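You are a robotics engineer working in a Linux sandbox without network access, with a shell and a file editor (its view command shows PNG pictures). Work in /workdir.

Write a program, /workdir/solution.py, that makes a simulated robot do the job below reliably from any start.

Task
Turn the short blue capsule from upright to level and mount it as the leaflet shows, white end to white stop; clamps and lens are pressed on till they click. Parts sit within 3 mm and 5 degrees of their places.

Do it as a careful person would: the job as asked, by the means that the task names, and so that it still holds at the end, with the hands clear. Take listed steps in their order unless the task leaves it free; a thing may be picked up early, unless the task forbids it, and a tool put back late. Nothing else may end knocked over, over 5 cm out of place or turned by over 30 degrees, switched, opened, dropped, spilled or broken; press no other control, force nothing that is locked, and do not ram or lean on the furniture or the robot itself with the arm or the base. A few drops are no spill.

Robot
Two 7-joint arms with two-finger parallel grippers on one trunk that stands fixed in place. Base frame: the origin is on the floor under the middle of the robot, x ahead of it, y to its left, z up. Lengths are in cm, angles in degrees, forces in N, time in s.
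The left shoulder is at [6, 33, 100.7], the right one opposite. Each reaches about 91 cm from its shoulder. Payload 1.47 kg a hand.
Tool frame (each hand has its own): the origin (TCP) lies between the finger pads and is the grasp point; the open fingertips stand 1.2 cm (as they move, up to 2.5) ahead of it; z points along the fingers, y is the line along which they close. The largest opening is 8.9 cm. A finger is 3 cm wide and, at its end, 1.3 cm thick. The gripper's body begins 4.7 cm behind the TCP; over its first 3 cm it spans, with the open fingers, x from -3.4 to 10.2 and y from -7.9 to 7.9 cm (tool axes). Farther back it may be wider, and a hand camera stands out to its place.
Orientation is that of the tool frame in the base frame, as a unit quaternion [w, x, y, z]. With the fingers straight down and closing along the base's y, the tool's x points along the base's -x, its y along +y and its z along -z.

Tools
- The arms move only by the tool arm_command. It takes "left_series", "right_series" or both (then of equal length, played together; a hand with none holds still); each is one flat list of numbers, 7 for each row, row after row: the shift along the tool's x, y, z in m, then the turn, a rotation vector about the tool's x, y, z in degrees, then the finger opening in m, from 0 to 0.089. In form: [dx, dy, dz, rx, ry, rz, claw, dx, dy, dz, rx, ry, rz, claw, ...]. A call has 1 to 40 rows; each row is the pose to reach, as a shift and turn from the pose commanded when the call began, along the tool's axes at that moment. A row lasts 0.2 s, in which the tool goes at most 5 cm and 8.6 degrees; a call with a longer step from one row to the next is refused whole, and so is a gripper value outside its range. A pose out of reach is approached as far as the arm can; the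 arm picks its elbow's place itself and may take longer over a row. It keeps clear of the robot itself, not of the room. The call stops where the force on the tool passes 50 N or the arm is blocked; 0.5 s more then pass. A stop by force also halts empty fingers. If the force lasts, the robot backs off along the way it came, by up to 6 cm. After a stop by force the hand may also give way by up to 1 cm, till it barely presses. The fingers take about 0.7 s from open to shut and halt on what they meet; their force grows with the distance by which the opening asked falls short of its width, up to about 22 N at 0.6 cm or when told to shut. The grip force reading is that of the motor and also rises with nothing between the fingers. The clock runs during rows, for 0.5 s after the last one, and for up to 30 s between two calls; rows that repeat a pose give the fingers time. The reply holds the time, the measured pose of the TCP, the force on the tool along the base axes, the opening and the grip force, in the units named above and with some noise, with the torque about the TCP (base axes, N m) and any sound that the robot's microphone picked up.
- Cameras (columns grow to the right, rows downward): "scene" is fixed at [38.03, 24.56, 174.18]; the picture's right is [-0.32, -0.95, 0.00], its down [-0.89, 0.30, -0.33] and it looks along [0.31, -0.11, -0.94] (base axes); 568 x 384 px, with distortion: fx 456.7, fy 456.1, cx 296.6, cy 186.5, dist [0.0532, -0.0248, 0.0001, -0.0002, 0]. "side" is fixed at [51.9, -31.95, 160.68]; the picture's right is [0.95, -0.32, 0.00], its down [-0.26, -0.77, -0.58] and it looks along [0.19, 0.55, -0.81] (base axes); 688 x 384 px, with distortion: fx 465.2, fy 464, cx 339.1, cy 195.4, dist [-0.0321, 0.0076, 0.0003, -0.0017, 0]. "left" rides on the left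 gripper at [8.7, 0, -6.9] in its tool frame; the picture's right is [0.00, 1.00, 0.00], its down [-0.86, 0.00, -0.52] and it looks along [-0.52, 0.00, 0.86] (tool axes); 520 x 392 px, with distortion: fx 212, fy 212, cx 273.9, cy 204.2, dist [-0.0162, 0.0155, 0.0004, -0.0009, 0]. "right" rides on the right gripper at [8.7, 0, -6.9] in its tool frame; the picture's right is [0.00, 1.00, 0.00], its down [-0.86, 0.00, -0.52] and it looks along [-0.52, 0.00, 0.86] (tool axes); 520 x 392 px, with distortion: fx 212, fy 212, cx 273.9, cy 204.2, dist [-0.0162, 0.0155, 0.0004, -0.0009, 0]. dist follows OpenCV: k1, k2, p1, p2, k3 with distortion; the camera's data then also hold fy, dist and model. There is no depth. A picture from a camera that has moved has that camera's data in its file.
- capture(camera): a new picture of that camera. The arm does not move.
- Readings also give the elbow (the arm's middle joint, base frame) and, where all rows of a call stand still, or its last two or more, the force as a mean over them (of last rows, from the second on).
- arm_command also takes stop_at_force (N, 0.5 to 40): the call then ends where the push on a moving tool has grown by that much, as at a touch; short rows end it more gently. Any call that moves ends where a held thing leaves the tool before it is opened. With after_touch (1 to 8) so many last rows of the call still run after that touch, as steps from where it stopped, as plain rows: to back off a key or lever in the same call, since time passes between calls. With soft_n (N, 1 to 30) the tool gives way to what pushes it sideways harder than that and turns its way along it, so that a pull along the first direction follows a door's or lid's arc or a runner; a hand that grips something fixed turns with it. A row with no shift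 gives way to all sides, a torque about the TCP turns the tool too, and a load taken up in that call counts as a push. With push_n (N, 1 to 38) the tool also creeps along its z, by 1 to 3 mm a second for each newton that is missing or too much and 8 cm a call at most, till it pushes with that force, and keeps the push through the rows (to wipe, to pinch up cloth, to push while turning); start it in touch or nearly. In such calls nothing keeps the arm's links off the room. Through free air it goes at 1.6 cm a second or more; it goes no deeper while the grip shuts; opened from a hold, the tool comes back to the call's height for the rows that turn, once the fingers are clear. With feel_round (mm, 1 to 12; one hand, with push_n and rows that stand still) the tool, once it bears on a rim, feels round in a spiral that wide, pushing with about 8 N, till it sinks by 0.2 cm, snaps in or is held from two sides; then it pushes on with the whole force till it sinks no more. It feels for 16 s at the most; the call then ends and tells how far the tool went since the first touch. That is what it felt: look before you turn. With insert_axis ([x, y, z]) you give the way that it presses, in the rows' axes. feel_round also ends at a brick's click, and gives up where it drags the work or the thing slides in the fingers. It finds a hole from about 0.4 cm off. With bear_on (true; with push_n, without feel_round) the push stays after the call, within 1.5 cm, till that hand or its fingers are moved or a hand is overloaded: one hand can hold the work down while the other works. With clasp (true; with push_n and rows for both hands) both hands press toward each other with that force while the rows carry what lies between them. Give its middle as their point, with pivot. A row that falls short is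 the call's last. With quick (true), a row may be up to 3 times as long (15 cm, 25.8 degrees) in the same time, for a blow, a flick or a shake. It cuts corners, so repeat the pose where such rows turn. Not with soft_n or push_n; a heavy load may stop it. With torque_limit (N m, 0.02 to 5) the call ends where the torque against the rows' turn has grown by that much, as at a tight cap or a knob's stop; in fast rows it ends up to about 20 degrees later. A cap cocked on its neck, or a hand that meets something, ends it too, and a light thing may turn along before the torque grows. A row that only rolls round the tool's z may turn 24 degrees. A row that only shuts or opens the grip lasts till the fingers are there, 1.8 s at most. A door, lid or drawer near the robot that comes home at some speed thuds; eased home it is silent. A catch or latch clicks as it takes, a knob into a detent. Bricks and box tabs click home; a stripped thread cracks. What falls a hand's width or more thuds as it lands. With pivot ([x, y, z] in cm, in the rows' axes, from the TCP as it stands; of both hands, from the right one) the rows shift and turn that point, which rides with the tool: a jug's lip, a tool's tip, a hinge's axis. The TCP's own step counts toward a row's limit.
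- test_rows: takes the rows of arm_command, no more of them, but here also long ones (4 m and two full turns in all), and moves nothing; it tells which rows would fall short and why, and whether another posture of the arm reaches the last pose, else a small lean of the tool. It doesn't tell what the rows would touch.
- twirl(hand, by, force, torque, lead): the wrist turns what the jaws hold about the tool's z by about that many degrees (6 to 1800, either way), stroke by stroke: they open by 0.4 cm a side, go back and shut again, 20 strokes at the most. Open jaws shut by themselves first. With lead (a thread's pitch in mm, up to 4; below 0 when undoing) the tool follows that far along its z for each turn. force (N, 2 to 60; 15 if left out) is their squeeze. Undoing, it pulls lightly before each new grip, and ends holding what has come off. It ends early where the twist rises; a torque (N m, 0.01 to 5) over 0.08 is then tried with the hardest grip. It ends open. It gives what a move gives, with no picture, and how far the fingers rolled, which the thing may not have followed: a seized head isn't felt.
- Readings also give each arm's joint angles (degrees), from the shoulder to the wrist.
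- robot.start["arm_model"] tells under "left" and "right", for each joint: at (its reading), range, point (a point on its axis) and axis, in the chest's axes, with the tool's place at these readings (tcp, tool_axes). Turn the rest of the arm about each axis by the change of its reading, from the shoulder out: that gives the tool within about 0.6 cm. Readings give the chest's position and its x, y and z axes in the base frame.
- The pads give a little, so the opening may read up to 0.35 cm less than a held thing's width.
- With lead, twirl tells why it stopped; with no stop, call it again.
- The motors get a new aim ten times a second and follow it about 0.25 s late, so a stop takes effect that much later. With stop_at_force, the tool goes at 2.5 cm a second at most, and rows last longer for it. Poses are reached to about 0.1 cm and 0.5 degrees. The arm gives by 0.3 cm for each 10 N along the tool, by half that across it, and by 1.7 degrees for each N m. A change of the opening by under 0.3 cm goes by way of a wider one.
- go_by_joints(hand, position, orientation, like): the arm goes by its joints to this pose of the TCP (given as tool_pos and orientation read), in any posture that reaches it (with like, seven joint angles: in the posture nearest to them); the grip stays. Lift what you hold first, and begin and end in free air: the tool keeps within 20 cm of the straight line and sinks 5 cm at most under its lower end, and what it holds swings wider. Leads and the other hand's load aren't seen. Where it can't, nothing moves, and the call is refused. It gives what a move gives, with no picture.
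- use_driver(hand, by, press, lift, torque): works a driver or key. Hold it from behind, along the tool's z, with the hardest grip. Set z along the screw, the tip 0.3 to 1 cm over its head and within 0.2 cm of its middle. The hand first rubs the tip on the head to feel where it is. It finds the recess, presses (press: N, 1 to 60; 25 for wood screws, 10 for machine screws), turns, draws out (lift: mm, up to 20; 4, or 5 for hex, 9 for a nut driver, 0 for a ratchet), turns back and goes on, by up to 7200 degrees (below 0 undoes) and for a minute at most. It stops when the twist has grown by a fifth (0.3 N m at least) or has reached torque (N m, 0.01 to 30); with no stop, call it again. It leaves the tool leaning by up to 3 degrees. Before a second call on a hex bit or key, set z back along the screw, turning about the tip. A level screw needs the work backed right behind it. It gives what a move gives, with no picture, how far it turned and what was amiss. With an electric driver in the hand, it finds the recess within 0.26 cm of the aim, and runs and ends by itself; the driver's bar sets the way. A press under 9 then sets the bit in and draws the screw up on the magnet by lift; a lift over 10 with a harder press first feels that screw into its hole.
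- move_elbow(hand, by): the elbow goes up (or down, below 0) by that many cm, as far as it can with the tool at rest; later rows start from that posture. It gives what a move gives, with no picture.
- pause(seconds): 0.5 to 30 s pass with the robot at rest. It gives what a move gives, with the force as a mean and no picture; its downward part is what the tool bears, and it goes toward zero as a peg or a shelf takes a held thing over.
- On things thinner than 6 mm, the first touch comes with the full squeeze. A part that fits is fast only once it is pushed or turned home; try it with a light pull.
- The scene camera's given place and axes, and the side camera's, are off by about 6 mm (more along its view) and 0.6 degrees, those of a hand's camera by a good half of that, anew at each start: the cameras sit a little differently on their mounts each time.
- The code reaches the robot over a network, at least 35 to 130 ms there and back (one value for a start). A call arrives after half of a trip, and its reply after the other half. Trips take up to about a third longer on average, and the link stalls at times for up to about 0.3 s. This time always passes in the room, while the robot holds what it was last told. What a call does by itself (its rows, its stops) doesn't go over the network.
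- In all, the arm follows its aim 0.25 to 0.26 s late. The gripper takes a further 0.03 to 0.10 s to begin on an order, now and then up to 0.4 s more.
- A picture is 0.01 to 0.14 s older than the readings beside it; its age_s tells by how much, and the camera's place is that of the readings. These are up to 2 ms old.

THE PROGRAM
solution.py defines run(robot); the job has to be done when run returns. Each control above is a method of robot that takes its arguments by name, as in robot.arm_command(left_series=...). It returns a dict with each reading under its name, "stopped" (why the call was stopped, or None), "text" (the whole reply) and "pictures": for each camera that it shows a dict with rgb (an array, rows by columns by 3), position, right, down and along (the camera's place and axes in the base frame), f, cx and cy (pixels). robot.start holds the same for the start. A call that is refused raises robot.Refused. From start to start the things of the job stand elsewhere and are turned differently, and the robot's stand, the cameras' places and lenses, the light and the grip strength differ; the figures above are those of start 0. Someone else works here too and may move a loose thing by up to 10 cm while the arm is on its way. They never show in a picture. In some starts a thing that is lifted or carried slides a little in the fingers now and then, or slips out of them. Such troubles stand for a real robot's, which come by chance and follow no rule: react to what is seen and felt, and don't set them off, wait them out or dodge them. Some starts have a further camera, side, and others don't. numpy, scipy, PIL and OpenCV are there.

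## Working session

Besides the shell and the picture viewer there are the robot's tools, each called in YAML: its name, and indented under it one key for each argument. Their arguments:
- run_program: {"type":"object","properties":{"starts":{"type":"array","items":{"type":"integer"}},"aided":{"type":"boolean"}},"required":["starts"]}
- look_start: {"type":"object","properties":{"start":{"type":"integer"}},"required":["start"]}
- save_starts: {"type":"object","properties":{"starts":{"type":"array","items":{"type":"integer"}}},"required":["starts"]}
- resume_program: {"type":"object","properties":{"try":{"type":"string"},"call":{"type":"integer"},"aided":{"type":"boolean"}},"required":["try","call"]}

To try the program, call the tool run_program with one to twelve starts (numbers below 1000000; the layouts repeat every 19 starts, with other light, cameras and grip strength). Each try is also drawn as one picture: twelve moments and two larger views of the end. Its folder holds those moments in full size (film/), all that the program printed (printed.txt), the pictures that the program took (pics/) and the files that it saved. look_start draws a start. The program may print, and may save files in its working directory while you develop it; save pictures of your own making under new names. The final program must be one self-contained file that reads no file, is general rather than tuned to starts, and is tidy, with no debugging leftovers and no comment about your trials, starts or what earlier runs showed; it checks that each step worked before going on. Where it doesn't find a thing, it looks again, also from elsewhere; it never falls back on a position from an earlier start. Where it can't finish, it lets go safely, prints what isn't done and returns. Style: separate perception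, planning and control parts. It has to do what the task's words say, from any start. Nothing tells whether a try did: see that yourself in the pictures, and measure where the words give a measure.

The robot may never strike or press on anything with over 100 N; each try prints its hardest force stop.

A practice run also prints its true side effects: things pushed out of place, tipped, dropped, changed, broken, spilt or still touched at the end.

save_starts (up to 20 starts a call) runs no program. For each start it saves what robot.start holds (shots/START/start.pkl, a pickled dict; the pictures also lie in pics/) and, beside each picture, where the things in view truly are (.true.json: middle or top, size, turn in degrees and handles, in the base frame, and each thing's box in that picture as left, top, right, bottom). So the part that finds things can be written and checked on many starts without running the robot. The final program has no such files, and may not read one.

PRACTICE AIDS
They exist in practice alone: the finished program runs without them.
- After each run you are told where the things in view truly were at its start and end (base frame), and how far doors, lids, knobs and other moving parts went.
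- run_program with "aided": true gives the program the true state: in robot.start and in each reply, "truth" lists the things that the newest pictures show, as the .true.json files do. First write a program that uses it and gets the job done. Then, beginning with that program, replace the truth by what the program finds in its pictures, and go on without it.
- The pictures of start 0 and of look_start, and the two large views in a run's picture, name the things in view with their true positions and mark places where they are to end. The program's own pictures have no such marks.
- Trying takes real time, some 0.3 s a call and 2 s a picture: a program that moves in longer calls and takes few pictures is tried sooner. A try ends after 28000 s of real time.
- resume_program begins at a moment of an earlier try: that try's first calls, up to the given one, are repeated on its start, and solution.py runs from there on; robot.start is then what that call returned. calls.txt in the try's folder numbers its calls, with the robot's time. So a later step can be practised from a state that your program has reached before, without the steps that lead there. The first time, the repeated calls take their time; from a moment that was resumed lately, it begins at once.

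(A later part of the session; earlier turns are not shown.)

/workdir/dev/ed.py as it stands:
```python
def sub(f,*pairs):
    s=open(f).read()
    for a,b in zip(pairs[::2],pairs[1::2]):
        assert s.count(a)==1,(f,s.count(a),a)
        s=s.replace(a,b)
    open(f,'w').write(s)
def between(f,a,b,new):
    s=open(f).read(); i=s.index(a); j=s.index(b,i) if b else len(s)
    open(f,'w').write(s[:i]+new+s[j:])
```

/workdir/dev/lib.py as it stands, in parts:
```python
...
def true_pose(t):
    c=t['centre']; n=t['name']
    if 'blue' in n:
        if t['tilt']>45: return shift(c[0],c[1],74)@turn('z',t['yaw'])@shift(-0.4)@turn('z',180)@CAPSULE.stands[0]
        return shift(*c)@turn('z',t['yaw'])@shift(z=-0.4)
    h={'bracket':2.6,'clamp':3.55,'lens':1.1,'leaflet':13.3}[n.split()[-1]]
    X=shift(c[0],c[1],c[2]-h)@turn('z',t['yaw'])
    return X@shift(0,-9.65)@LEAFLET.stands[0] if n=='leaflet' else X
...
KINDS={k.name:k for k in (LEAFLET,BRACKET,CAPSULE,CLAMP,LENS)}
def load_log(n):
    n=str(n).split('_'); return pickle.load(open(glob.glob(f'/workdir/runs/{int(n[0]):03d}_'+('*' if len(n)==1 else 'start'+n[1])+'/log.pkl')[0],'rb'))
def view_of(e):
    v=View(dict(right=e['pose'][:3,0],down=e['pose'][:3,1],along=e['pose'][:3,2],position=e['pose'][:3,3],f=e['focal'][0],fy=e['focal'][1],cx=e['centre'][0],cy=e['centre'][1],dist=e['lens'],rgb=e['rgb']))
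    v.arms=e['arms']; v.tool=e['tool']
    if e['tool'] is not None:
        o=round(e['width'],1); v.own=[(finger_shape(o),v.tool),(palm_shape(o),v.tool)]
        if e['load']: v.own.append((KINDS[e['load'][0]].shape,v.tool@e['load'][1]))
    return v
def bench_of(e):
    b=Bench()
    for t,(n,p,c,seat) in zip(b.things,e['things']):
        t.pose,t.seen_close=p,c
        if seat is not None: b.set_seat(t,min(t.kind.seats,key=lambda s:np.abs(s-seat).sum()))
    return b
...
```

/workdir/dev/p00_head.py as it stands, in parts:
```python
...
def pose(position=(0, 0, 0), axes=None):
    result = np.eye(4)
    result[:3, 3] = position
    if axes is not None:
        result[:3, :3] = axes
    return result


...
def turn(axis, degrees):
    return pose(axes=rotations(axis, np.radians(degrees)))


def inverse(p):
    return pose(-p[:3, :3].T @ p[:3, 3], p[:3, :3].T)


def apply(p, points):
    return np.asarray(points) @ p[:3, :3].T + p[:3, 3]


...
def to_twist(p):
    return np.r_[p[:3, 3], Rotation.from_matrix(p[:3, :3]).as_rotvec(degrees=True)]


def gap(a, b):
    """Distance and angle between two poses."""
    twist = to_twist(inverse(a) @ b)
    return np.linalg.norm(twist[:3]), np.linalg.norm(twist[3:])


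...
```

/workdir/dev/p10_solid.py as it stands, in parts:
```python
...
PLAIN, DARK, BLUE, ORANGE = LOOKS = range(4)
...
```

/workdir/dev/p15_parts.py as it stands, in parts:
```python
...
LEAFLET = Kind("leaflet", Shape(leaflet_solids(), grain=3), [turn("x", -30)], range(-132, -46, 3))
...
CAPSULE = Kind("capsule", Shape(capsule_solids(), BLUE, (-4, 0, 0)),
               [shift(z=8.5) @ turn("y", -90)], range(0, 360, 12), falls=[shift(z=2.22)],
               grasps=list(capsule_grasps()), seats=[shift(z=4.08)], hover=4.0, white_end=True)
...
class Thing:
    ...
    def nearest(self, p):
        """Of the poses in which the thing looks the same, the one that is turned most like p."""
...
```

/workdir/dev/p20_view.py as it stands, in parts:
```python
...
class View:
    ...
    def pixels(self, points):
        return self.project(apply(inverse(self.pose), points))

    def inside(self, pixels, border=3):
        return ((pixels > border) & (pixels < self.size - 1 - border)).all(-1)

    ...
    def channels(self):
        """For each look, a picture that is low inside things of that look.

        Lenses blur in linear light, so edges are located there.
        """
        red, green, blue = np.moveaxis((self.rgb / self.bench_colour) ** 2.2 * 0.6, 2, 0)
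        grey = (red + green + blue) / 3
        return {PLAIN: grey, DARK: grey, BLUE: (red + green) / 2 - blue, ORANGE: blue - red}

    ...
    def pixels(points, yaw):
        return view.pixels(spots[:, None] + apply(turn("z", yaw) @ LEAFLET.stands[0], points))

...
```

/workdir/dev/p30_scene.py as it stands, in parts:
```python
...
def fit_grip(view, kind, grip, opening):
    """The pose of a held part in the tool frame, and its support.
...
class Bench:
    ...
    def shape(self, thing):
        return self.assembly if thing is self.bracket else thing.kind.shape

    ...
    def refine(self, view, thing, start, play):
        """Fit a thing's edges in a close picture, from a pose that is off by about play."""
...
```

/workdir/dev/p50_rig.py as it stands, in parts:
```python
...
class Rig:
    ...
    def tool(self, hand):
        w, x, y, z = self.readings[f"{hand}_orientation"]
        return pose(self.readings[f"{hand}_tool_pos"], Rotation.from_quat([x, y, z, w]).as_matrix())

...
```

View /workdir/m1.png

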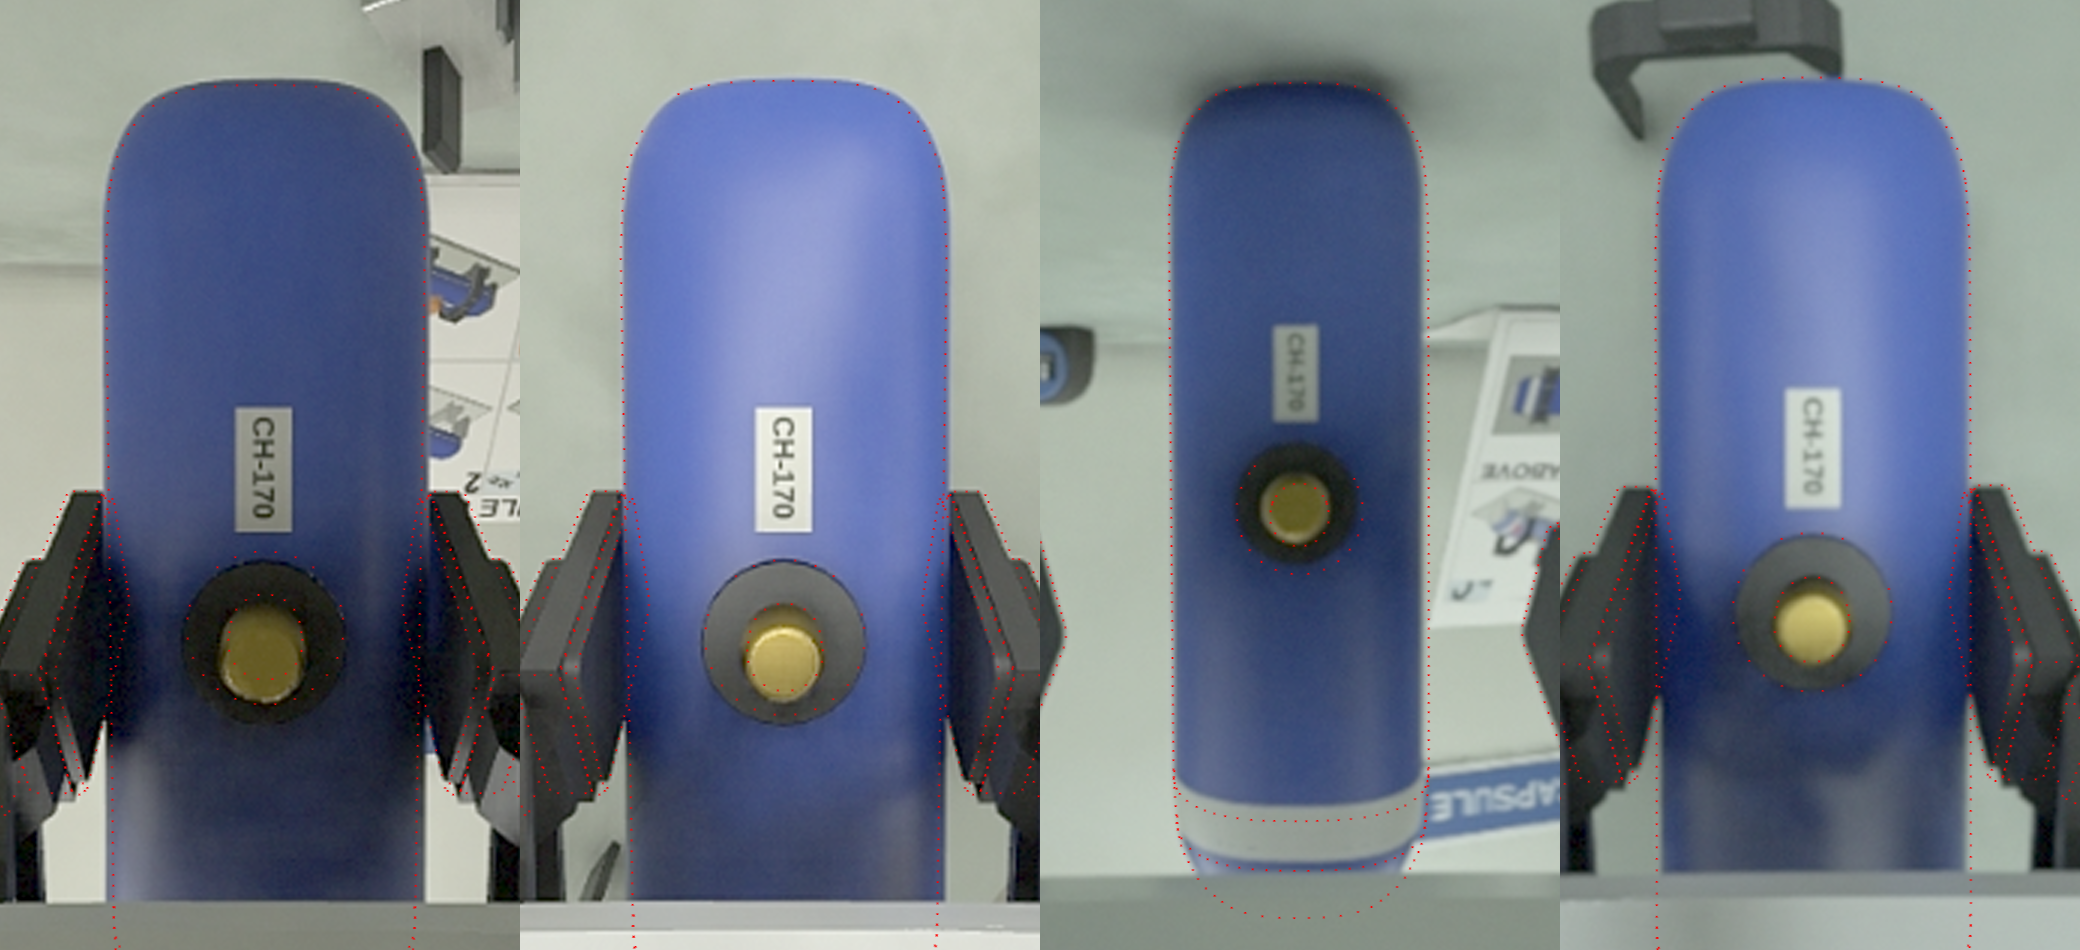

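```bash
cd /workdir/dev; export OMP_NUM_THREADS=1 OPENBLAS_NUM_THREADS=1; cat > ev.py <<'E'
exec(open('lib.py').read())
def evaluate(names,kinds=None,verbose=True):
  rng=np.random.default_rng(0); R={}
  for n in names:
    for i,e in enumerate(load_log(n)):
        if e['tool'] is None or not e['truth']: continue
        v=view_of(e); b=bench_of(e)
        for t in e['truth']:
            kind=KINDS.get(t['name'].split()[-1])
            if kind in(None,LEAFLET) or kinds and kind not in kinds: continue
            T=true_pose(t)
            if e['load'] and e['load'][0]==kind.name and gap(T,v.tool)[0]<9 and t['centre'][2]>78:
                if t['tilt']>3: continue
                g,s=fit_grip(v,kind,e['load'][1],e['width']); p=v.tool@g; key=kind.name+' held'
            else:
                if t['tilt']>3 and kind is not CAPSULE: continue
                ths=[x for x in b.things if x.kind is kind and x.pose is not None and x.seat is None and gap(x.pose,T)[0]<2.5]
                if not ths or np.linalg.norm(T[:3,3]-v.eye)>35: continue
                if v.inside(v.pixels(apply(T,kind.shape.skin))).mean()<0.6: continue
                T[2,3]=ths[0].pose[2,3]
                st=pose(T[:3,3]+(*rng.normal(0,0.15,2),0))@turn('z',rng.normal(0,1))@pose(-T[:3,3])@T
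                p,s=b.refine(v,ths[0],st,0.3); key=kind.name
            if s<0.3: continue
            err=to_twist(inverse(Thing(kind,T).nearest(p))@p); R.setdefault(key,[]).append(np.r_[err,s])
            if verbose: print(n,i,key,err,'%.2f'%s)
  for k,a in R.items():
    a=np.array(a); print(k,len(a),'mean',a.mean(0),'sd',a.std(0),'max',np.abs(a).max(0)[:6],'minsup %.2f'%a[:,6].min())
if __name__=='__main__':
  evaluate(sys.argv[1:],verbose=False)
E
python ev.py 15 17_0 17_4 17_1; python - <<'E'
from ed import *
sub('p20_view.py',"BLUE: (red + green) / 2 - blue, ORANGE: blue - red}","BLUE: (red + green - blue) / 2, ORANGE: blue - red / 2}")
E
python ev.py 15 17_0 17_4 17_1
```

```text
bracket 12 mean [-0.02 -0.02  0.    0.    0.    0.21  0.86] sd [0.07 0.08 0.   0.   0.   0.69 0.07] max [0.15 0.19 0.   0.   0.   1.6 ] minsup 0.69
capsule 14 mean [ 0.   -0.03  0.14 -1.01  0.   -0.    0.81] sd [0.   0.07 0.14 1.03 0.   0.   0.09] max [0.   0.12 0.35 2.74 0.   0.  ] minsup 0.67
clamp 9 mean [-0.07  0.    0.    0.    0.   -0.12  0.85] sd [0.09 0.12 0.   0.   0.   0.27 0.05] max [0.2  0.21 0.   0.   0.   0.55] minsup 0.74
lens 8 mean [-0.07  0.01  0.    0.    0.    0.    0.79] sd [0.18 0.1  0.   0.   0.   0.   0.12] max [0.34 0.17 0.   0.   0.   0.  ] minsup 0.58
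clamp held 5 mean [ 0.05  0.03 -0.08 -0.11 -0.02 -0.66  0.91] sd [0.08 0.09 0.04 0.15 0.49 0.26 0.01] max [0.13 0.12 0.13 0.28 0.89 0.83] minsup 0.89
capsule held 2 mean [-0.13  0.01 -0.15 -0.15  0.06 -0.08  0.73] sd [0.04 0.07 0.25 0.03 0.65 0.09 0.06] max [0.17 0.08 0.41 0.18 0.71 0.17] minsup 0.67
bracket 12 mean [-0.02 -0.02  0.    0.    0.    0.21  0.86] sd [0.07 0.08 0.   0.   0.   0.69 0.07] max [0.15 0.19 0.   0.   0.   1.6 ] minsup 0.69
capsule 14 mean [ 0.    0.01  0.13 -0.33 -0.   -0.    0.94] sd [0.   0.09 0.09 0.29 0.   0.   0.03] max [0.   0.25 0.28 0.7  0.   0.  ] minsup 0.88
clamp 9 mean [-0.07  0.    0.    0.    0.   -0.12  0.85] sd [0.09 0.12 0.   0.   0.   0.27 0.05] max [0.2  0.21 0.   0.   0.   0.55] minsup 0.74
lens 8 mean [-0.15  0.03  0.    0.    0.    0.    0.95] sd [0.09 0.09 0.   0.   0.   0.   0.05] max [0.24 0.17 0.   0.   0.   0.  ] minsup 0.87
clamp held 5 mean [ 0.05  0.03 -0.08 -0.11 -0.02 -0.66  0.91] sd [0.08 0.09 0.04 0.15 0.49 0.26 0.01] max [0.13 0.12 0.13 0.28 0.89 0.83] minsup 0.89
capsule held 2 mean [-0.14  0.02 -0.07 -0.02 -0.63 -0.21  0.85] sd [0.03 0.06 0.04 0.27 0.74 0.22 0.01] max [0.17 0.08 0.11 0.29 1.36 0.43] minsup 0.84
```

```bash
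cd /workdir; ls; ls dev runs; wc -l dev/p*.py; cat dev/build.sh dev/mk.sh dev/appendix.py
```

```text
dev
m1.png
m2.png
pics
runs
shots
solution.py
start0
tools_list.py
dev:
appendix.py
armmodel.txt
base.py
br.pkl
build.sh
ca.pkl
e1.py
e2.py
e3.py
e4.py
e5.py
e6.py
e7.py
e8.py
e9.py
ed.py
ev.py
fit_cap.py
fit_fingers.py
k0.py
kin0.py
lib.py
mk.sh
mont.py
o1.txt
o2.txt
old
p00_head.py
p10_solid.py
p15_parts.py
p20_view.py
p30_scene.py
p40_arm.py
p45_plan.py
p50_rig.py
p55_skills.py
p60_job.py
sfit.py
sh.py
shp.py
t.py
tplan.py
x1.py

runs:
002_start0
003_start0
004_start13
005_start7
006_start13
007_start13
008_start13
009_start13
010_start13
011_start13
012_start13
013_start13
014_start13
015_start13
016_start13
017_start0
017_start1
017_start2
017_start4
  116 dev/p00_head.py
  117 dev/p10_solid.py
  190 dev/p15_parts.py
  261 dev/p20_view.py
  153 dev/p30_scene.py
   99 dev/p40_arm.py
  278 dev/p45_plan.py
   84 dev/p50_rig.py
  279 dev/p55_skills.py
   72 dev/p60_job.py
 1649 total
#!/bin/bash
cd /workdir/dev
python - "$1" <<'P'
import glob,sys
s="\n\n\n".join(open(f).read().strip("\n") for f in sorted(glob.glob('p[0-9][0-9]_*.py')))+"\n"
if sys.argv[1]!='final': s+=open('appendix.py').read()
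open('../solution.py','w').write(s); compile(s,'s','exec'); print(len(s.split('\n')),'lines')
P
#!/bin/bash
# build with a test tail
cd /workdir/dev; ./build.sh >/dev/null; cat $1 >> ../solution.py


# ---------------- DEV APPENDIX ----------------
import pickle, time, traceback
np.set_printoptions(precision=2, suppress=True, linewidth=200)
LOG=[]; TRUTH={'t':None}
def true_pose(t):
    c=t['centre']; n=t['name']
    if 'blue' in n:
        if t['tilt']>45: return shift(c[0],c[1],c[2]-8.5)@turn('z',t['yaw'])@shift(-0.4)@turn('z',180)@CAPSULE.stands[0]
        return shift(*c)@turn('z',t['yaw'])@shift(z=-0.4)
    h={'bracket':2.6,'clamp':3.55,'lens':1.1}[n.split()[-1]]
    return shift(c[0],c[1],c[2]-h)@turn('z',t['yaw'])
def terr(kind,p):
    if not TRUTH['t'] or p is None: return ''
    ts=[t for t in TRUTH['t'] if t['name'].split()[-1]==kind.name]
    if not ts: return 'notruth'
    t=min(ts,key=lambda t:np.linalg.norm(np.array(t['centre'])-p[:3,3]))
    q=Thing(kind,true_pose(t)).nearest(p)
    return f"ERR {to_twist(inverse(q)@p)} tilt{t['tilt']}"
def _wrap(cls,name,after,before=None):
    f=getattr(cls,name) if cls else globals()[name]
    def g(*a,**k):
        t0=time.process_time()
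        if before: before(*a,**k)
        r=f(*a,**k); after(r,time.process_time()-t0,*a,**k); return r
    if cls: setattr(cls,name,g)
    else: globals()[name]=g
def _call(r,dt,self,hand,aim,control,/,**k):
    R=self.readings
    if R.get('truth'): TRUTH['t']=R['truth']
    NC[0]+=1
    ex={a:b for a,b in k.items() if 'series' not in a and a not in('hand','position','orientation','like','insert_axis')}
    n=len(k.get(hand+'_series',[]))//7
    extra=[l[:150] for l in R['text'].split('\n') if not l.startswith(('left_','right_','chest','clock','right joints','left joints','stopped'))]
    print(f"   #{NC[0]} t={R['clock']} {hand[0]} {'goj' if not n else 'rows%d'%n} {ex or ''} at {np.array(R[hand+'_tool_pos'])} e{self.tool(hand)[:3,3]-aim[:3,3]} F{R[hand+'_wrist_force']} w{R[hand+'_gripper_width']}",(f"q{self.joints(hand).round().astype(int)}" if not n else ''),(r[:110] if r else ''),extra or '')
NC=[0]
_wrap(Rig,'call',_call)
def _picture(self,camera):
    r=self.robot.capture(camera=camera); NC[0]+=1
    if r.get('truth'): TRUTH['t']=r['truth']
    return r['pictures'][camera]
Rig.picture=_picture
def _look(v,dt,self,cam):
    LOG.append(dict(cam=cam,rgb=v.rgb.astype('uint8'),pose=v.pose,focal=v.focal,centre=v.centre,lens=v.lens,arms=v.arms,tool=v.tool,truth=TRUTH['t'],width=self.rig.width(cam) if cam in HANDS else None,
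        load=(self.loads[cam].thing.kind.name,self.loads[cam].grip) if self.loads.get(cam) else None,things=[(t.kind.name,t.pose,t.seen_close,t.seat) for t in self.bench.things]))
    print(f"  look {len(LOG)-1} {cam} {dt:.1f}s", np.median(self.mounts[cam],axis=0) if cam in HANDS and 0<len(self.mounts[cam])<7 and not self.loads[cam] else '')
_wrap(Worker,'look',_look)
_wrap(None,'fit_mount',lambda r,dt,v,o: print('    mount',r[0],'%.2f'%r[1]) if r[1]<0.75 else None)
_wrap(None,'fit_grip',lambda r,dt,v,kind,grip,o: print('    grip',kind.name,'d',to_twist(r[0]@inverse(grip)),'%.2f'%r[1],terr(kind,v.tool@r[0]),'%.1fs'%dt))
_wrap(Bench,'refine',lambda r,dt,b,v,th,start,play: print('    refine',th.kind.name,r[0][:3,3],'d',to_twist(inverse(start)@r[0])[[0,1,2,5]],'%.2f'%r[1],terr(th.kind,r[0])))
_wrap(Bench,'detect',lambda r,dt,b,v,th,*a,**k: print('    detect',th.kind.name,'%.2f'%r[0],None if r[1] is None else r[1][:3,3],terr(th.kind,r[1]),'%.1fs'%dt))
def _d(st,kind): return f"{st.hand} g{kind.grasps.index(st.grasp)} c={st.cost:.1f} q={st.joints['above'].round().astype(int)} at {st.part[:3,3]}"
_wrap(Planner,'route',lambda r,dt,p,kind,sh: print('ROUTE',kind.name,_d(r.take,kind),'->',_d(r.leave,kind),'SEAT' if r.seat is not None else 'DOWN','%.1fs'%dt))
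for _n in('lower','holds','press'): _wrap(Worker,_n,lambda r,dt,*a,_n=_n: print('  ',_n.upper(),'=',r))
_wrap(Rig,'upward_force',lambda r,dt,*a: print('    fz',r))
for _n in('take','mount','set_down','inspect','sweep','overview'): _wrap(Worker,_n,lambda *a,**k:None,lambda *a,_n=_n,**k: print('==',_n))
_run=run
def run(robot):
    TRUTH['t']=robot.start.get('truth')
    try: _run(robot)
    except Exception: traceback.print_exc(); print(traceback.format_exc())
    pickle.dump(LOG,open('log.pkl','wb'))
```

```bash
cd /workdir/dev; cat p00_head.py p10_solid.py p15_parts.py
```

```text
"""Lay the capsule in its bracket, press both clamps on, then the lens.

Lengths are in cm, angles in degrees, forces in N. A pose is a 4 x 4 matrix.
The parts of this file: geometry, models, perception, planning, control, the job.
"""
import collections
import functools
import itertools
from dataclasses import dataclass, field, replace

import cv2
import numpy as np
from scipy import ndimage
from scipy.spatial import ConvexHull
from scipy.spatial.transform import Rotation

HANDS = ("right", "left")
BENCH = 74.0                                # height of the bench top
WORK_AREA = ((46.0, 96.0), (-62.0, 62.0))   # where loose parts are looked for
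WIDE_OPEN = 8.9


def other_hand(hand):
    return HANDS[1 - HANDS.index(hand)]


class Trouble(Exception):
    """A step did not work out; the job may try it again."""


class Moved(Trouble):
    """A thing stands elsewhere than a step was planned for."""


# ======================================================================
# Geometry
# ======================================================================

def pose(position=(0, 0, 0), axes=None):
    result = np.eye(4)
    result[:3, 3] = position
    if axes is not None:
        result[:3, :3] = axes
    return result


def shift(x=0.0, y=0.0, z=0.0):
    return pose((x, y, z))


def rotations(axis, radians):
    """Rotation matrices about the named axis, for an array of angles."""
    k = "xyz".index(axis)
    i, j = (k + 1) % 3, (k + 2) % 3
    result = np.zeros(np.shape(radians) + (3, 3))
    result[..., k, k] = 1
    result[..., i, i] = result[..., j, j] = np.cos(radians)
    result[..., j, i] = np.sin(radians)
    result[..., i, j] = -result[..., j, i]
    return result


def turn(axis, degrees):
    return pose(axes=rotations(axis, np.radians(degrees)))


def inverse(p):
    return pose(-p[:3, :3].T @ p[:3, 3], p[:3, :3].T)


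def apply(p, points):
    return np.asarray(points) @ p[:3, :3].T + p[:3, 3]


def from_twist(twist):
    """The pose of six numbers: a shift, then a rotation vector in degrees."""
    return pose(twist[:3], Rotation.from_rotvec(twist[3:], degrees=True).as_matrix())


def to_twist(p):
    return np.r_[p[:3, 3], Rotation.from_matrix(p[:3, :3]).as_rotvec(degrees=True)]


def gap(a, b):
    """Distance and angle between two poses."""
    twist = to_twist(inverse(a) @ b)
    return np.linalg.norm(twist[:3]), np.linalg.norm(twist[3:])


def near(a, b, distance, angle):
    return all(np.less(gap(a, b), (distance, angle)))


def unit(vectors):
    return vectors / np.maximum(np.linalg.norm(vectors, axis=-1, keepdims=True), 1e-9)


def ramp(values, low, high):
    return np.clip((values - low) / (high - low), 0, 1)


def grid(*axes):
    return np.array(list(itertools.product(*axes)), float)


def prism(axis, span, profile):
    """The corners of a profile drawn out over span along the axis with that index."""
    return np.array([np.insert(np.array(p, float), axis, end) for end in span for p in profile])


def lathe(profile, sides=24):
    """The corners of a body turned about z; the profile lists (radius, z)."""
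    angles = np.arange(sides) * 2 * np.pi / sides
    return np.array([(r * np.cos(a), r * np.sin(a), z) for r, z in profile for a in angles])


# ======================================================================
# Models: solids and shapes
# ======================================================================

PLAIN, DARK, BLUE, ORANGE = LOOKS = range(4)


class Solid:
    """A convex body of one colour."""

    def __init__(self, corners, look=PLAIN, smooth=False):
        self.corners, self.look, self.smooth = np.asarray(corners, float), look, smooth
        self.hull = ConvexHull(self.corners)
        planes = np.unique(self.hull.equations.round(4), axis=0)
        self.normals, self.offsets = planes[:, :3], -planes[:, 3]
        self.centre = (self.corners.min(0) + self.corners.max(0)) / 2
        self.half_size = self.corners.max(0) - self.centre
        self.radius = np.linalg.norm(self.corners - self.centre, axis=1).max()

    def moved(self, p):
        return Solid(apply(p, self.corners), self.look, self.smooth)

    def edges(self):
        """For each edge: its ends, the normals of its faces, whether it is sharp, the look."""
        normals = self.hull.equations[:, :3]
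        for face, others in enumerate(self.hull.neighbors):
            for k, other in enumerate(others):
                bend = normals[face] @ normals[other]
                if other > face and bend < 0.99995:
                    a, b = self.corners[np.delete(self.hull.simplices[face], k)]
                    sharp = bend < 0.8 and not self.smooth
                    yield a, b, normals[face], normals[other], sharp, self.look

    def surface(self, spacing):
        """Points spread evenly over the surface, with their normals."""
        faces = self.corners[self.hull.simplices]
        areas = np.linalg.norm(np.cross(*(faces[:, 1:] - faces[:, :1]).swapaxes(0, 1)), axis=1) / 2
        count = max(40, int(areas.sum() / spacing ** 2))
        picks = np.searchsorted(np.cumsum(areas), (np.arange(count) + 0.5) / count * areas.sum())
        mix = np.random.default_rng(0).dirichlet((1, 1, 1), count)
        return np.einsum("nk,nkj->nj", mix, faces[picks]), self.hull.equations[picks, :3]

    def hides(self, points, eye, margin):
        """Which points lie behind this solid, grown by margin, as seen from eye."""
        rays = eye - points
        along = np.clip(((self.centre - points) * rays).sum(1) / (rays ** 2).sum(1), 0, 1)
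        miss = np.linalg.norm(points + along[:, None] * rays - self.centre, axis=1)
        close = np.flatnonzero(miss < self.radius + margin)
        rate = rays[close] @ self.normals.T
        rate[np.abs(rate) < 1e-9] = 1e-9
        reach = (self.offsets + margin - points[close] @ self.normals.T) / rate
        enter = np.where(rate < 0, reach, 0.0).max(1, initial=0.0)
        leave = np.where(rate > 0, reach, 1.0).min(1, initial=1.0)
        hidden = np.zeros(len(points), bool)
        hidden[close] = leave > enter
        return hidden


class Shape:
    """A thing made of solids, with points sampled along its edges and over its faces.

    The anchor is a point well inside its main colour; grain is the size of its details.
    """

    def __init__(self, solids, look=DARK, anchor=(0, 0, 0), grain=0.6):
        self.solids, self.look, self.anchor, self.grain = solids, look, np.array(anchor), grain
        self.corners = np.concatenate([solid.corners for solid in solids])
        edges = [edge for solid in solids for edge in solid.edges()]
        counts = [max(1, int(np.linalg.norm(b - a) / grain * 3)) for a, b, *_ in edges]
        part = np.concatenate([(np.arange(n) + 0.5) / n for n in counts])[:, None]
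        a, b, self.n1, self.n2, self.sharp, self.edge_looks = (
            np.repeat(np.array(column), counts, axis=0) for column in zip(*edges))
        self.points, self.tangents = a + part * (b - a), unit(b - a)
        faces = [solid.surface(grain) for solid in solids]
        self.skin, self.skin_normals = (np.concatenate(column) for column in zip(*faces))
        self.skin_looks = np.repeat([s.look for s in solids], [len(f[0]) for f in faces])
        self.probes = functools.lru_cache(maxsize=None)(self.probes_from)

    def hides(self, points, eye, margin):
        return np.any([solid.hides(points, eye, margin) for solid in self.solids], axis=0)

    def behind(self, points, eye, margin=0.0):
        """Which lines of sight through these points meet the shape, before or after them."""
        return self.hides(eye + (points - eye) * 4, eye, margin)

    def edges_from(self, eye):
        """Indices of the edge points that show from eye, and which of them are outline."""
        rays = unit(eye - self.points)
        facing1, facing2 = (self.n1 * rays).sum(1), (self.n2 * rays).sum(1)
        outline = facing1 * facing2 < 0
        shown = np.flatnonzero(outline | self.sharp & (np.minimum(facing1, facing2) > 0.15))
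        shown = shown[~self.hides(self.points[shown], eye, -0.02)]
        return shown, outline[shown]

    def outward(self, indices, eye):
        """Directions across both these edges and the line of sight, away from their solids."""
        across = unit(np.cross(self.tangents[indices], eye - self.points[indices]))
        side = (across * (self.n1[indices] + self.n2[indices])).sum(1, keepdims=True)
        return np.where(side < 0, -across, across)

    def probes_from(self, eye):
        """Groups of (look, points) to test a picture at; look None is the surroundings."""
        eye = np.array(eye)
        shown = (self.skin_normals * unit(eye - self.skin)).sum(1) > 0.25
        shown[shown] = ~self.hides(self.skin[shown], eye, -0.02)
        groups = [(look, self.skin[shown & (self.skin_looks == look)]) for look in LOOKS]
        edges, outline = self.edges_from(eye)
        around = self.points[edges[outline]] + self.outward(edges[outline], eye) * self.grain
        groups.append((None, around[~self.behind(around, eye, self.grain * 0.6)]))
        return [(look, points[::len(points) // 100 + 1]) for look, points in groups
                if len(points) > 3]


def mirrored(corners, look, xs=(1,), ys=(1,)):
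    return [Solid(corners * (x, y, 1), look) for x in xs for y in ys]


# ======================================================================
# Models: the things of the job and the hand
# ======================================================================

BOTH = (1, -1)
DOWN = turn("y", 180)       # fingers straight down, closing along y
CAMERA = pose((8.72, 0, -6.88)) @ turn("y", -31.16) @ turn("z", 90)     # in the tool frame


def bracket_solids():
    """Origin under the middle of the plate; x points to the white stop."""
    top = 0.8
    stop = prism(1, (-1.6, 1.6), [(8.6, top), (9.4, top), (9.4, 5.2), (8.88, 5.2), (8.6, 4.77)])
    cheek = prism(0, (3.8, 5.4), [(2.84, top), (3.44, top), (3.44, 4.08), (3.22, 4.4),
                                  (3.06, 4.4), (2.84, 4.08)])
    lug = prism(1, (3.0, 4.2), [(0.85, top), (1.23, top), (1.23, 2.45), (1.1, 2.45), (0.85, 2.15)])
    solids = [Solid(stop), Solid(stop * (-1, 1, 1), DARK),
              Solid(grid((-10.44, 10.44), (-5.45, 5.45), (top - 0.03, top)))]
    solids += mirrored(grid((3.8, 5.4), (-2.84, 2.84), (top, 1.85)), DARK, BOTH)
    solids += mirrored(cheek, DARK, BOTH, BOTH)
    for side in BOTH:
        solids += mirrored(lug * (side, 1, 1) + (4.6, 0, 0), DARK, BOTH, BOTH)
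    return solids


def capsule_solids():
    """Origin in the middle of the body; x points to the white end, z along the stud."""
    angles = np.arange(32) * np.pi / 16
    circle = np.c_[np.cos(angles), np.sin(angles)]
    section = np.sign(circle) * np.abs(circle) ** 0.75 * (2.77, 2.22)
    rings = [(5.9, 1, 1), (6.9, 0.98, 0.97), (7.3, 0.955, 0.915), (7.9, 0.86, 0.81),
             (8.3, 0.73, 0.7), (8.48, 0.48, 0.36)]     # x, and how much y and z shrink there

    def piece(rings, look):
        return Solid([(x, *(p * scale)) for x, *scale in rings for p in section], look, True)

    return [piece(rings[:2], PLAIN), piece(rings[1:], BLUE),
            piece([(-x, *scale) for x, *scale in rings] + rings[:1], BLUE),
            Solid(lathe([(1.18, 2.1), (1.18, 2.34)]), DARK),
            Solid(lathe([(0.53, 2.34), (0.53, 2.89), (0.35, 3.02)], 16), ORANGE, smooth=True)]


def clamp_solids():
    """Origin between the feet; y runs from leg to leg, z up to the grip block."""
    thick = (-0.8, 0.8)
    shoulder = prism(0, thick, [(3.52, 3.7), (3.92, 3.7), (3.92, 4.87), (3.43, 5.7),
                                (2.62, 5.98), (2.1, 5.98), (2.1, 5.46)])
    return (mirrored(grid((-0.78, 0.78), (-1.39, 1.39), (5.98, 7.08)), DARK)
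            + mirrored(grid(thick, (-2.1, 2.1), (5.46, 5.98)), DARK)
            + mirrored(grid(thick, (3.52, 3.92), (0, 3.7)), DARK, ys=BOTH)
            + mirrored(shoulder, DARK, ys=BOTH))


def lens_solids():
    """Origin in the middle of the open end; z points to the dome."""
    profile = [(1.1, 0), (1.1, 1.42), (1.0, 1.8), (0.7, 2.08), (0.35, 2.2)]
    return [Solid(lathe(profile, 32), ORANGE, smooth=True)]


def leaflet_solids():
    """Origin in the middle of the lower edge; z runs up the sheet, y through it to the back."""
    return [Solid(grid((-21, 21), (0, 0.3), (0, 30.5)))]


def fingertip(opening):
    """How far the fingertips stand ahead of the TCP; they swing on links 5.5 cm long."""
    return np.sqrt(5.5 ** 2 - (opening / 2 - 0.9) ** 2) - 3.0


@functools.lru_cache(maxsize=None)
def finger_shape(opening):
    """The two fingers in the tool frame, as the hand's camera sees them."""
    y, z = opening / 2, fingertip(opening) + 0.07
    pad = prism(1, (y, y + 0.2), [(side * x, z - back) for side in BOTH
                                  for x, back in ((1.46, 3.9), (1.46, 0.25), (1.3, 0.09))])
    plate = grid((-1.42, 1.42), (y + 0.2, y + 0.84), (z - 3.9, z))
    rib = grid((-0.77, 0.77), (y + 0.84, y + 1.42), (z - 4.6, z - 1.08))
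    return Shape([s for corners in (pad, plate, rib) for s in mirrored(corners, DARK, ys=BOTH)])


@functools.lru_cache(maxsize=None)
def palm_shape(opening):
    """The links and the body behind the fingers, as far as they hide things from the camera."""
    y, z = opening / 2, fingertip(opening)
    links = prism(0, (-1.7, 1.7), [(y, z - 3.4), (y + 1.5, z - 3.1), (y + 3.8, z - 6.4),
                                   (y + 3.8, -8), (max(y - 1.2, 0.1), -8)])
    body = Solid(grid((-3.6, 3.6), (-6, 6), (-9, -4.7)), DARK)
    return Shape(mirrored(links, DARK, ys=BOTH) + [body], grain=5)


@functools.lru_cache(maxsize=None)
def hand_balls(opening):
    """The hand as balls (x, y, z, radius) in the tool frame: the fingers, and all the rest."""
    y, z = opening / 2, fingertip(opening)
    fingers = grid((-1.2, -0.4, 0.4, 1.2), (y + 0.3, y + 0.6), z - 0.3 - 0.8 * np.arange(5), [0.4])
    ribs = grid((-0.4, 0.4), [y + 1.0], z - 1.5 - 0.9 * np.arange(3), [0.55])
    links = [(0, y + 1.3, z - 5.2, 1.9), (0, y + 2.0, z - 7.2, 2.1), (0, 2.6, -8.7, 4.1),
             (0, 2.6, -12, 4.3), (-4, 1, -10, 2.8)]
    camera = [(9.2, 0, -7.8, 2.8), (6, 0, -10, 2)]
    wrist = [(0, 0, -z, 5.3) for z in (16, 20, 24, 27)]
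    fingers = np.r_[fingers, ribs]
    return (np.r_[fingers, fingers * (1, -1, 1, 1)],
            np.r_[links, np.multiply(links, (1, -1, 1, 1)), camera, wrist])


@dataclass(eq=False)
class Grasp:
    tool: np.ndarray    # the tool's pose in the frame of the part
    width: float        # of the part between the pads
    opening: float      # on the way in and out
    cost: float


@dataclass(eq=False)
class Kind:
    """What is known about one kind of thing."""
    name: str
    shape: Shape
    stands: list                                    # how it rests on the bench as laid out
    yaws: range                                     # the turns about the vertical to look for
    falls: list = field(default_factory=list)       # how else it can come to rest
    symmetries: list = field(default_factory=lambda: [np.eye(4)])
    grasps: list = field(default_factory=list)
    seats: list = field(default_factory=list)       # in the frame of the bracket
    hover: float = 0.0                              # it is free of its seat from this height on
    clicks: bool = False
    white_end: bool = False                         # its first solid marks one end


def capsule_grasps():
    for lean, x, flip in itertools.product(range(-40, 61, 10), (0, 0.8, -0.8), (180, 0)):
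        camera_low = lean if flip else -lean
        if camera_low <= 10:
            depth = 0.5 + min(abs(lean), 30) / 55
            tool = shift(x) @ turn("y", lean) @ DOWN @ turn("z", flip) @ shift(z=-depth)
            cost = (lean / 40) ** 2 + abs(x) / 2 + max(camera_low, 0) / 20
            yield Grasp(tool, 5.6, WIDE_OPEN, cost)


def clamp_grasps():
    for lean in (0, 10, -10, 20):
        height = 6.1 + 0.8 * np.tan(np.radians(abs(lean)))
        tool = shift(z=height) @ turn("y", -lean) @ DOWN @ shift(z=-fingertip(2.8))
        yield Grasp(tool, 2.8, 5.2, (lean / 20) ** 2)
    for lean in (0, 15, -15, 30, 45):
        tool = shift(z=4.2) @ turn("y", -lean) @ DOWN @ shift(z=1.3 - fingertip(7.8))
        yield Grasp(tool, 7.8, WIDE_OPEN, 2.5 + (lean / 40) ** 2)


def lens_grasps():
    for lean in (0, 10, -10, 20, 30, 40):
        aside = lean / 45
        height = 0.45 + (1.5 - abs(aside)) * np.sin(np.radians(abs(lean)))
        tool = shift(z=height) @ turn("y", -lean) @ DOWN @ shift(aside, 0, -fingertip(2.2))
        yield Grasp(tool, 2.2, 4.6, (lean / 25) ** 2)


def spins(step):
    return [turn("z", angle) for angle in range(0, 360, step)]


LEAFLET = Kind("leaflet", Shape(leaflet_solids(), grain=3), [turn("x", -30)], range(-132, -46, 3))
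BRACKET = Kind("bracket", Shape(bracket_solids(), DARK, (4.6, 0, 1.8)), [np.eye(4)],
               range(0, 360, 8), white_end=True)
CAPSULE = Kind("capsule", Shape(capsule_solids(), BLUE, (-4, 0, 0)),
               [shift(z=8.5) @ turn("y", -90)], range(0, 360, 12), falls=[shift(z=2.22)],
               grasps=list(capsule_grasps()), seats=[shift(z=4.08)], hover=4.0, white_end=True)
CLAMP = Kind("clamp", Shape(clamp_solids(), DARK, (0, 0, 6.4), 0.5), [np.eye(4)],
             range(0, 180, 9), symmetries=spins(180), grasps=list(clamp_grasps()),
             seats=[shift(4.6, 0, 0.85), shift(-4.6, 0, 0.85)], hover=4.3, clicks=True)
LENS = Kind("lens", Shape(lens_solids(), ORANGE, (0, 0, 1.1), 0.5), [np.eye(4)],
            range(1), symmetries=spins(20), grasps=list(lens_grasps()),
            seats=[shift(z=6.42)], hover=1.4, clicks=True)


@dataclass(eq=False)
class Thing:
    kind: Kind
    pose: np.ndarray = None     # in the base frame; None while it is held or its place unknown
    seen_close: bool = False    # whether a hand's camera gave that pose
    seat: np.ndarray = None     # where it sits on the bracket, once it does

    def nearest(self, p):
        """Of the poses in which the thing looks the same, the one that is turned most like p."""
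        if self.kind is LENS:
            x, y = self.pose[:3, :2].T @ p[:3, 0]
            return self.pose @ turn("z", np.degrees(np.arctan2(y, x)))
        return min((self.pose @ s for s in self.kind.symmetries), key=lambda q: gap(q, p)[1])
```

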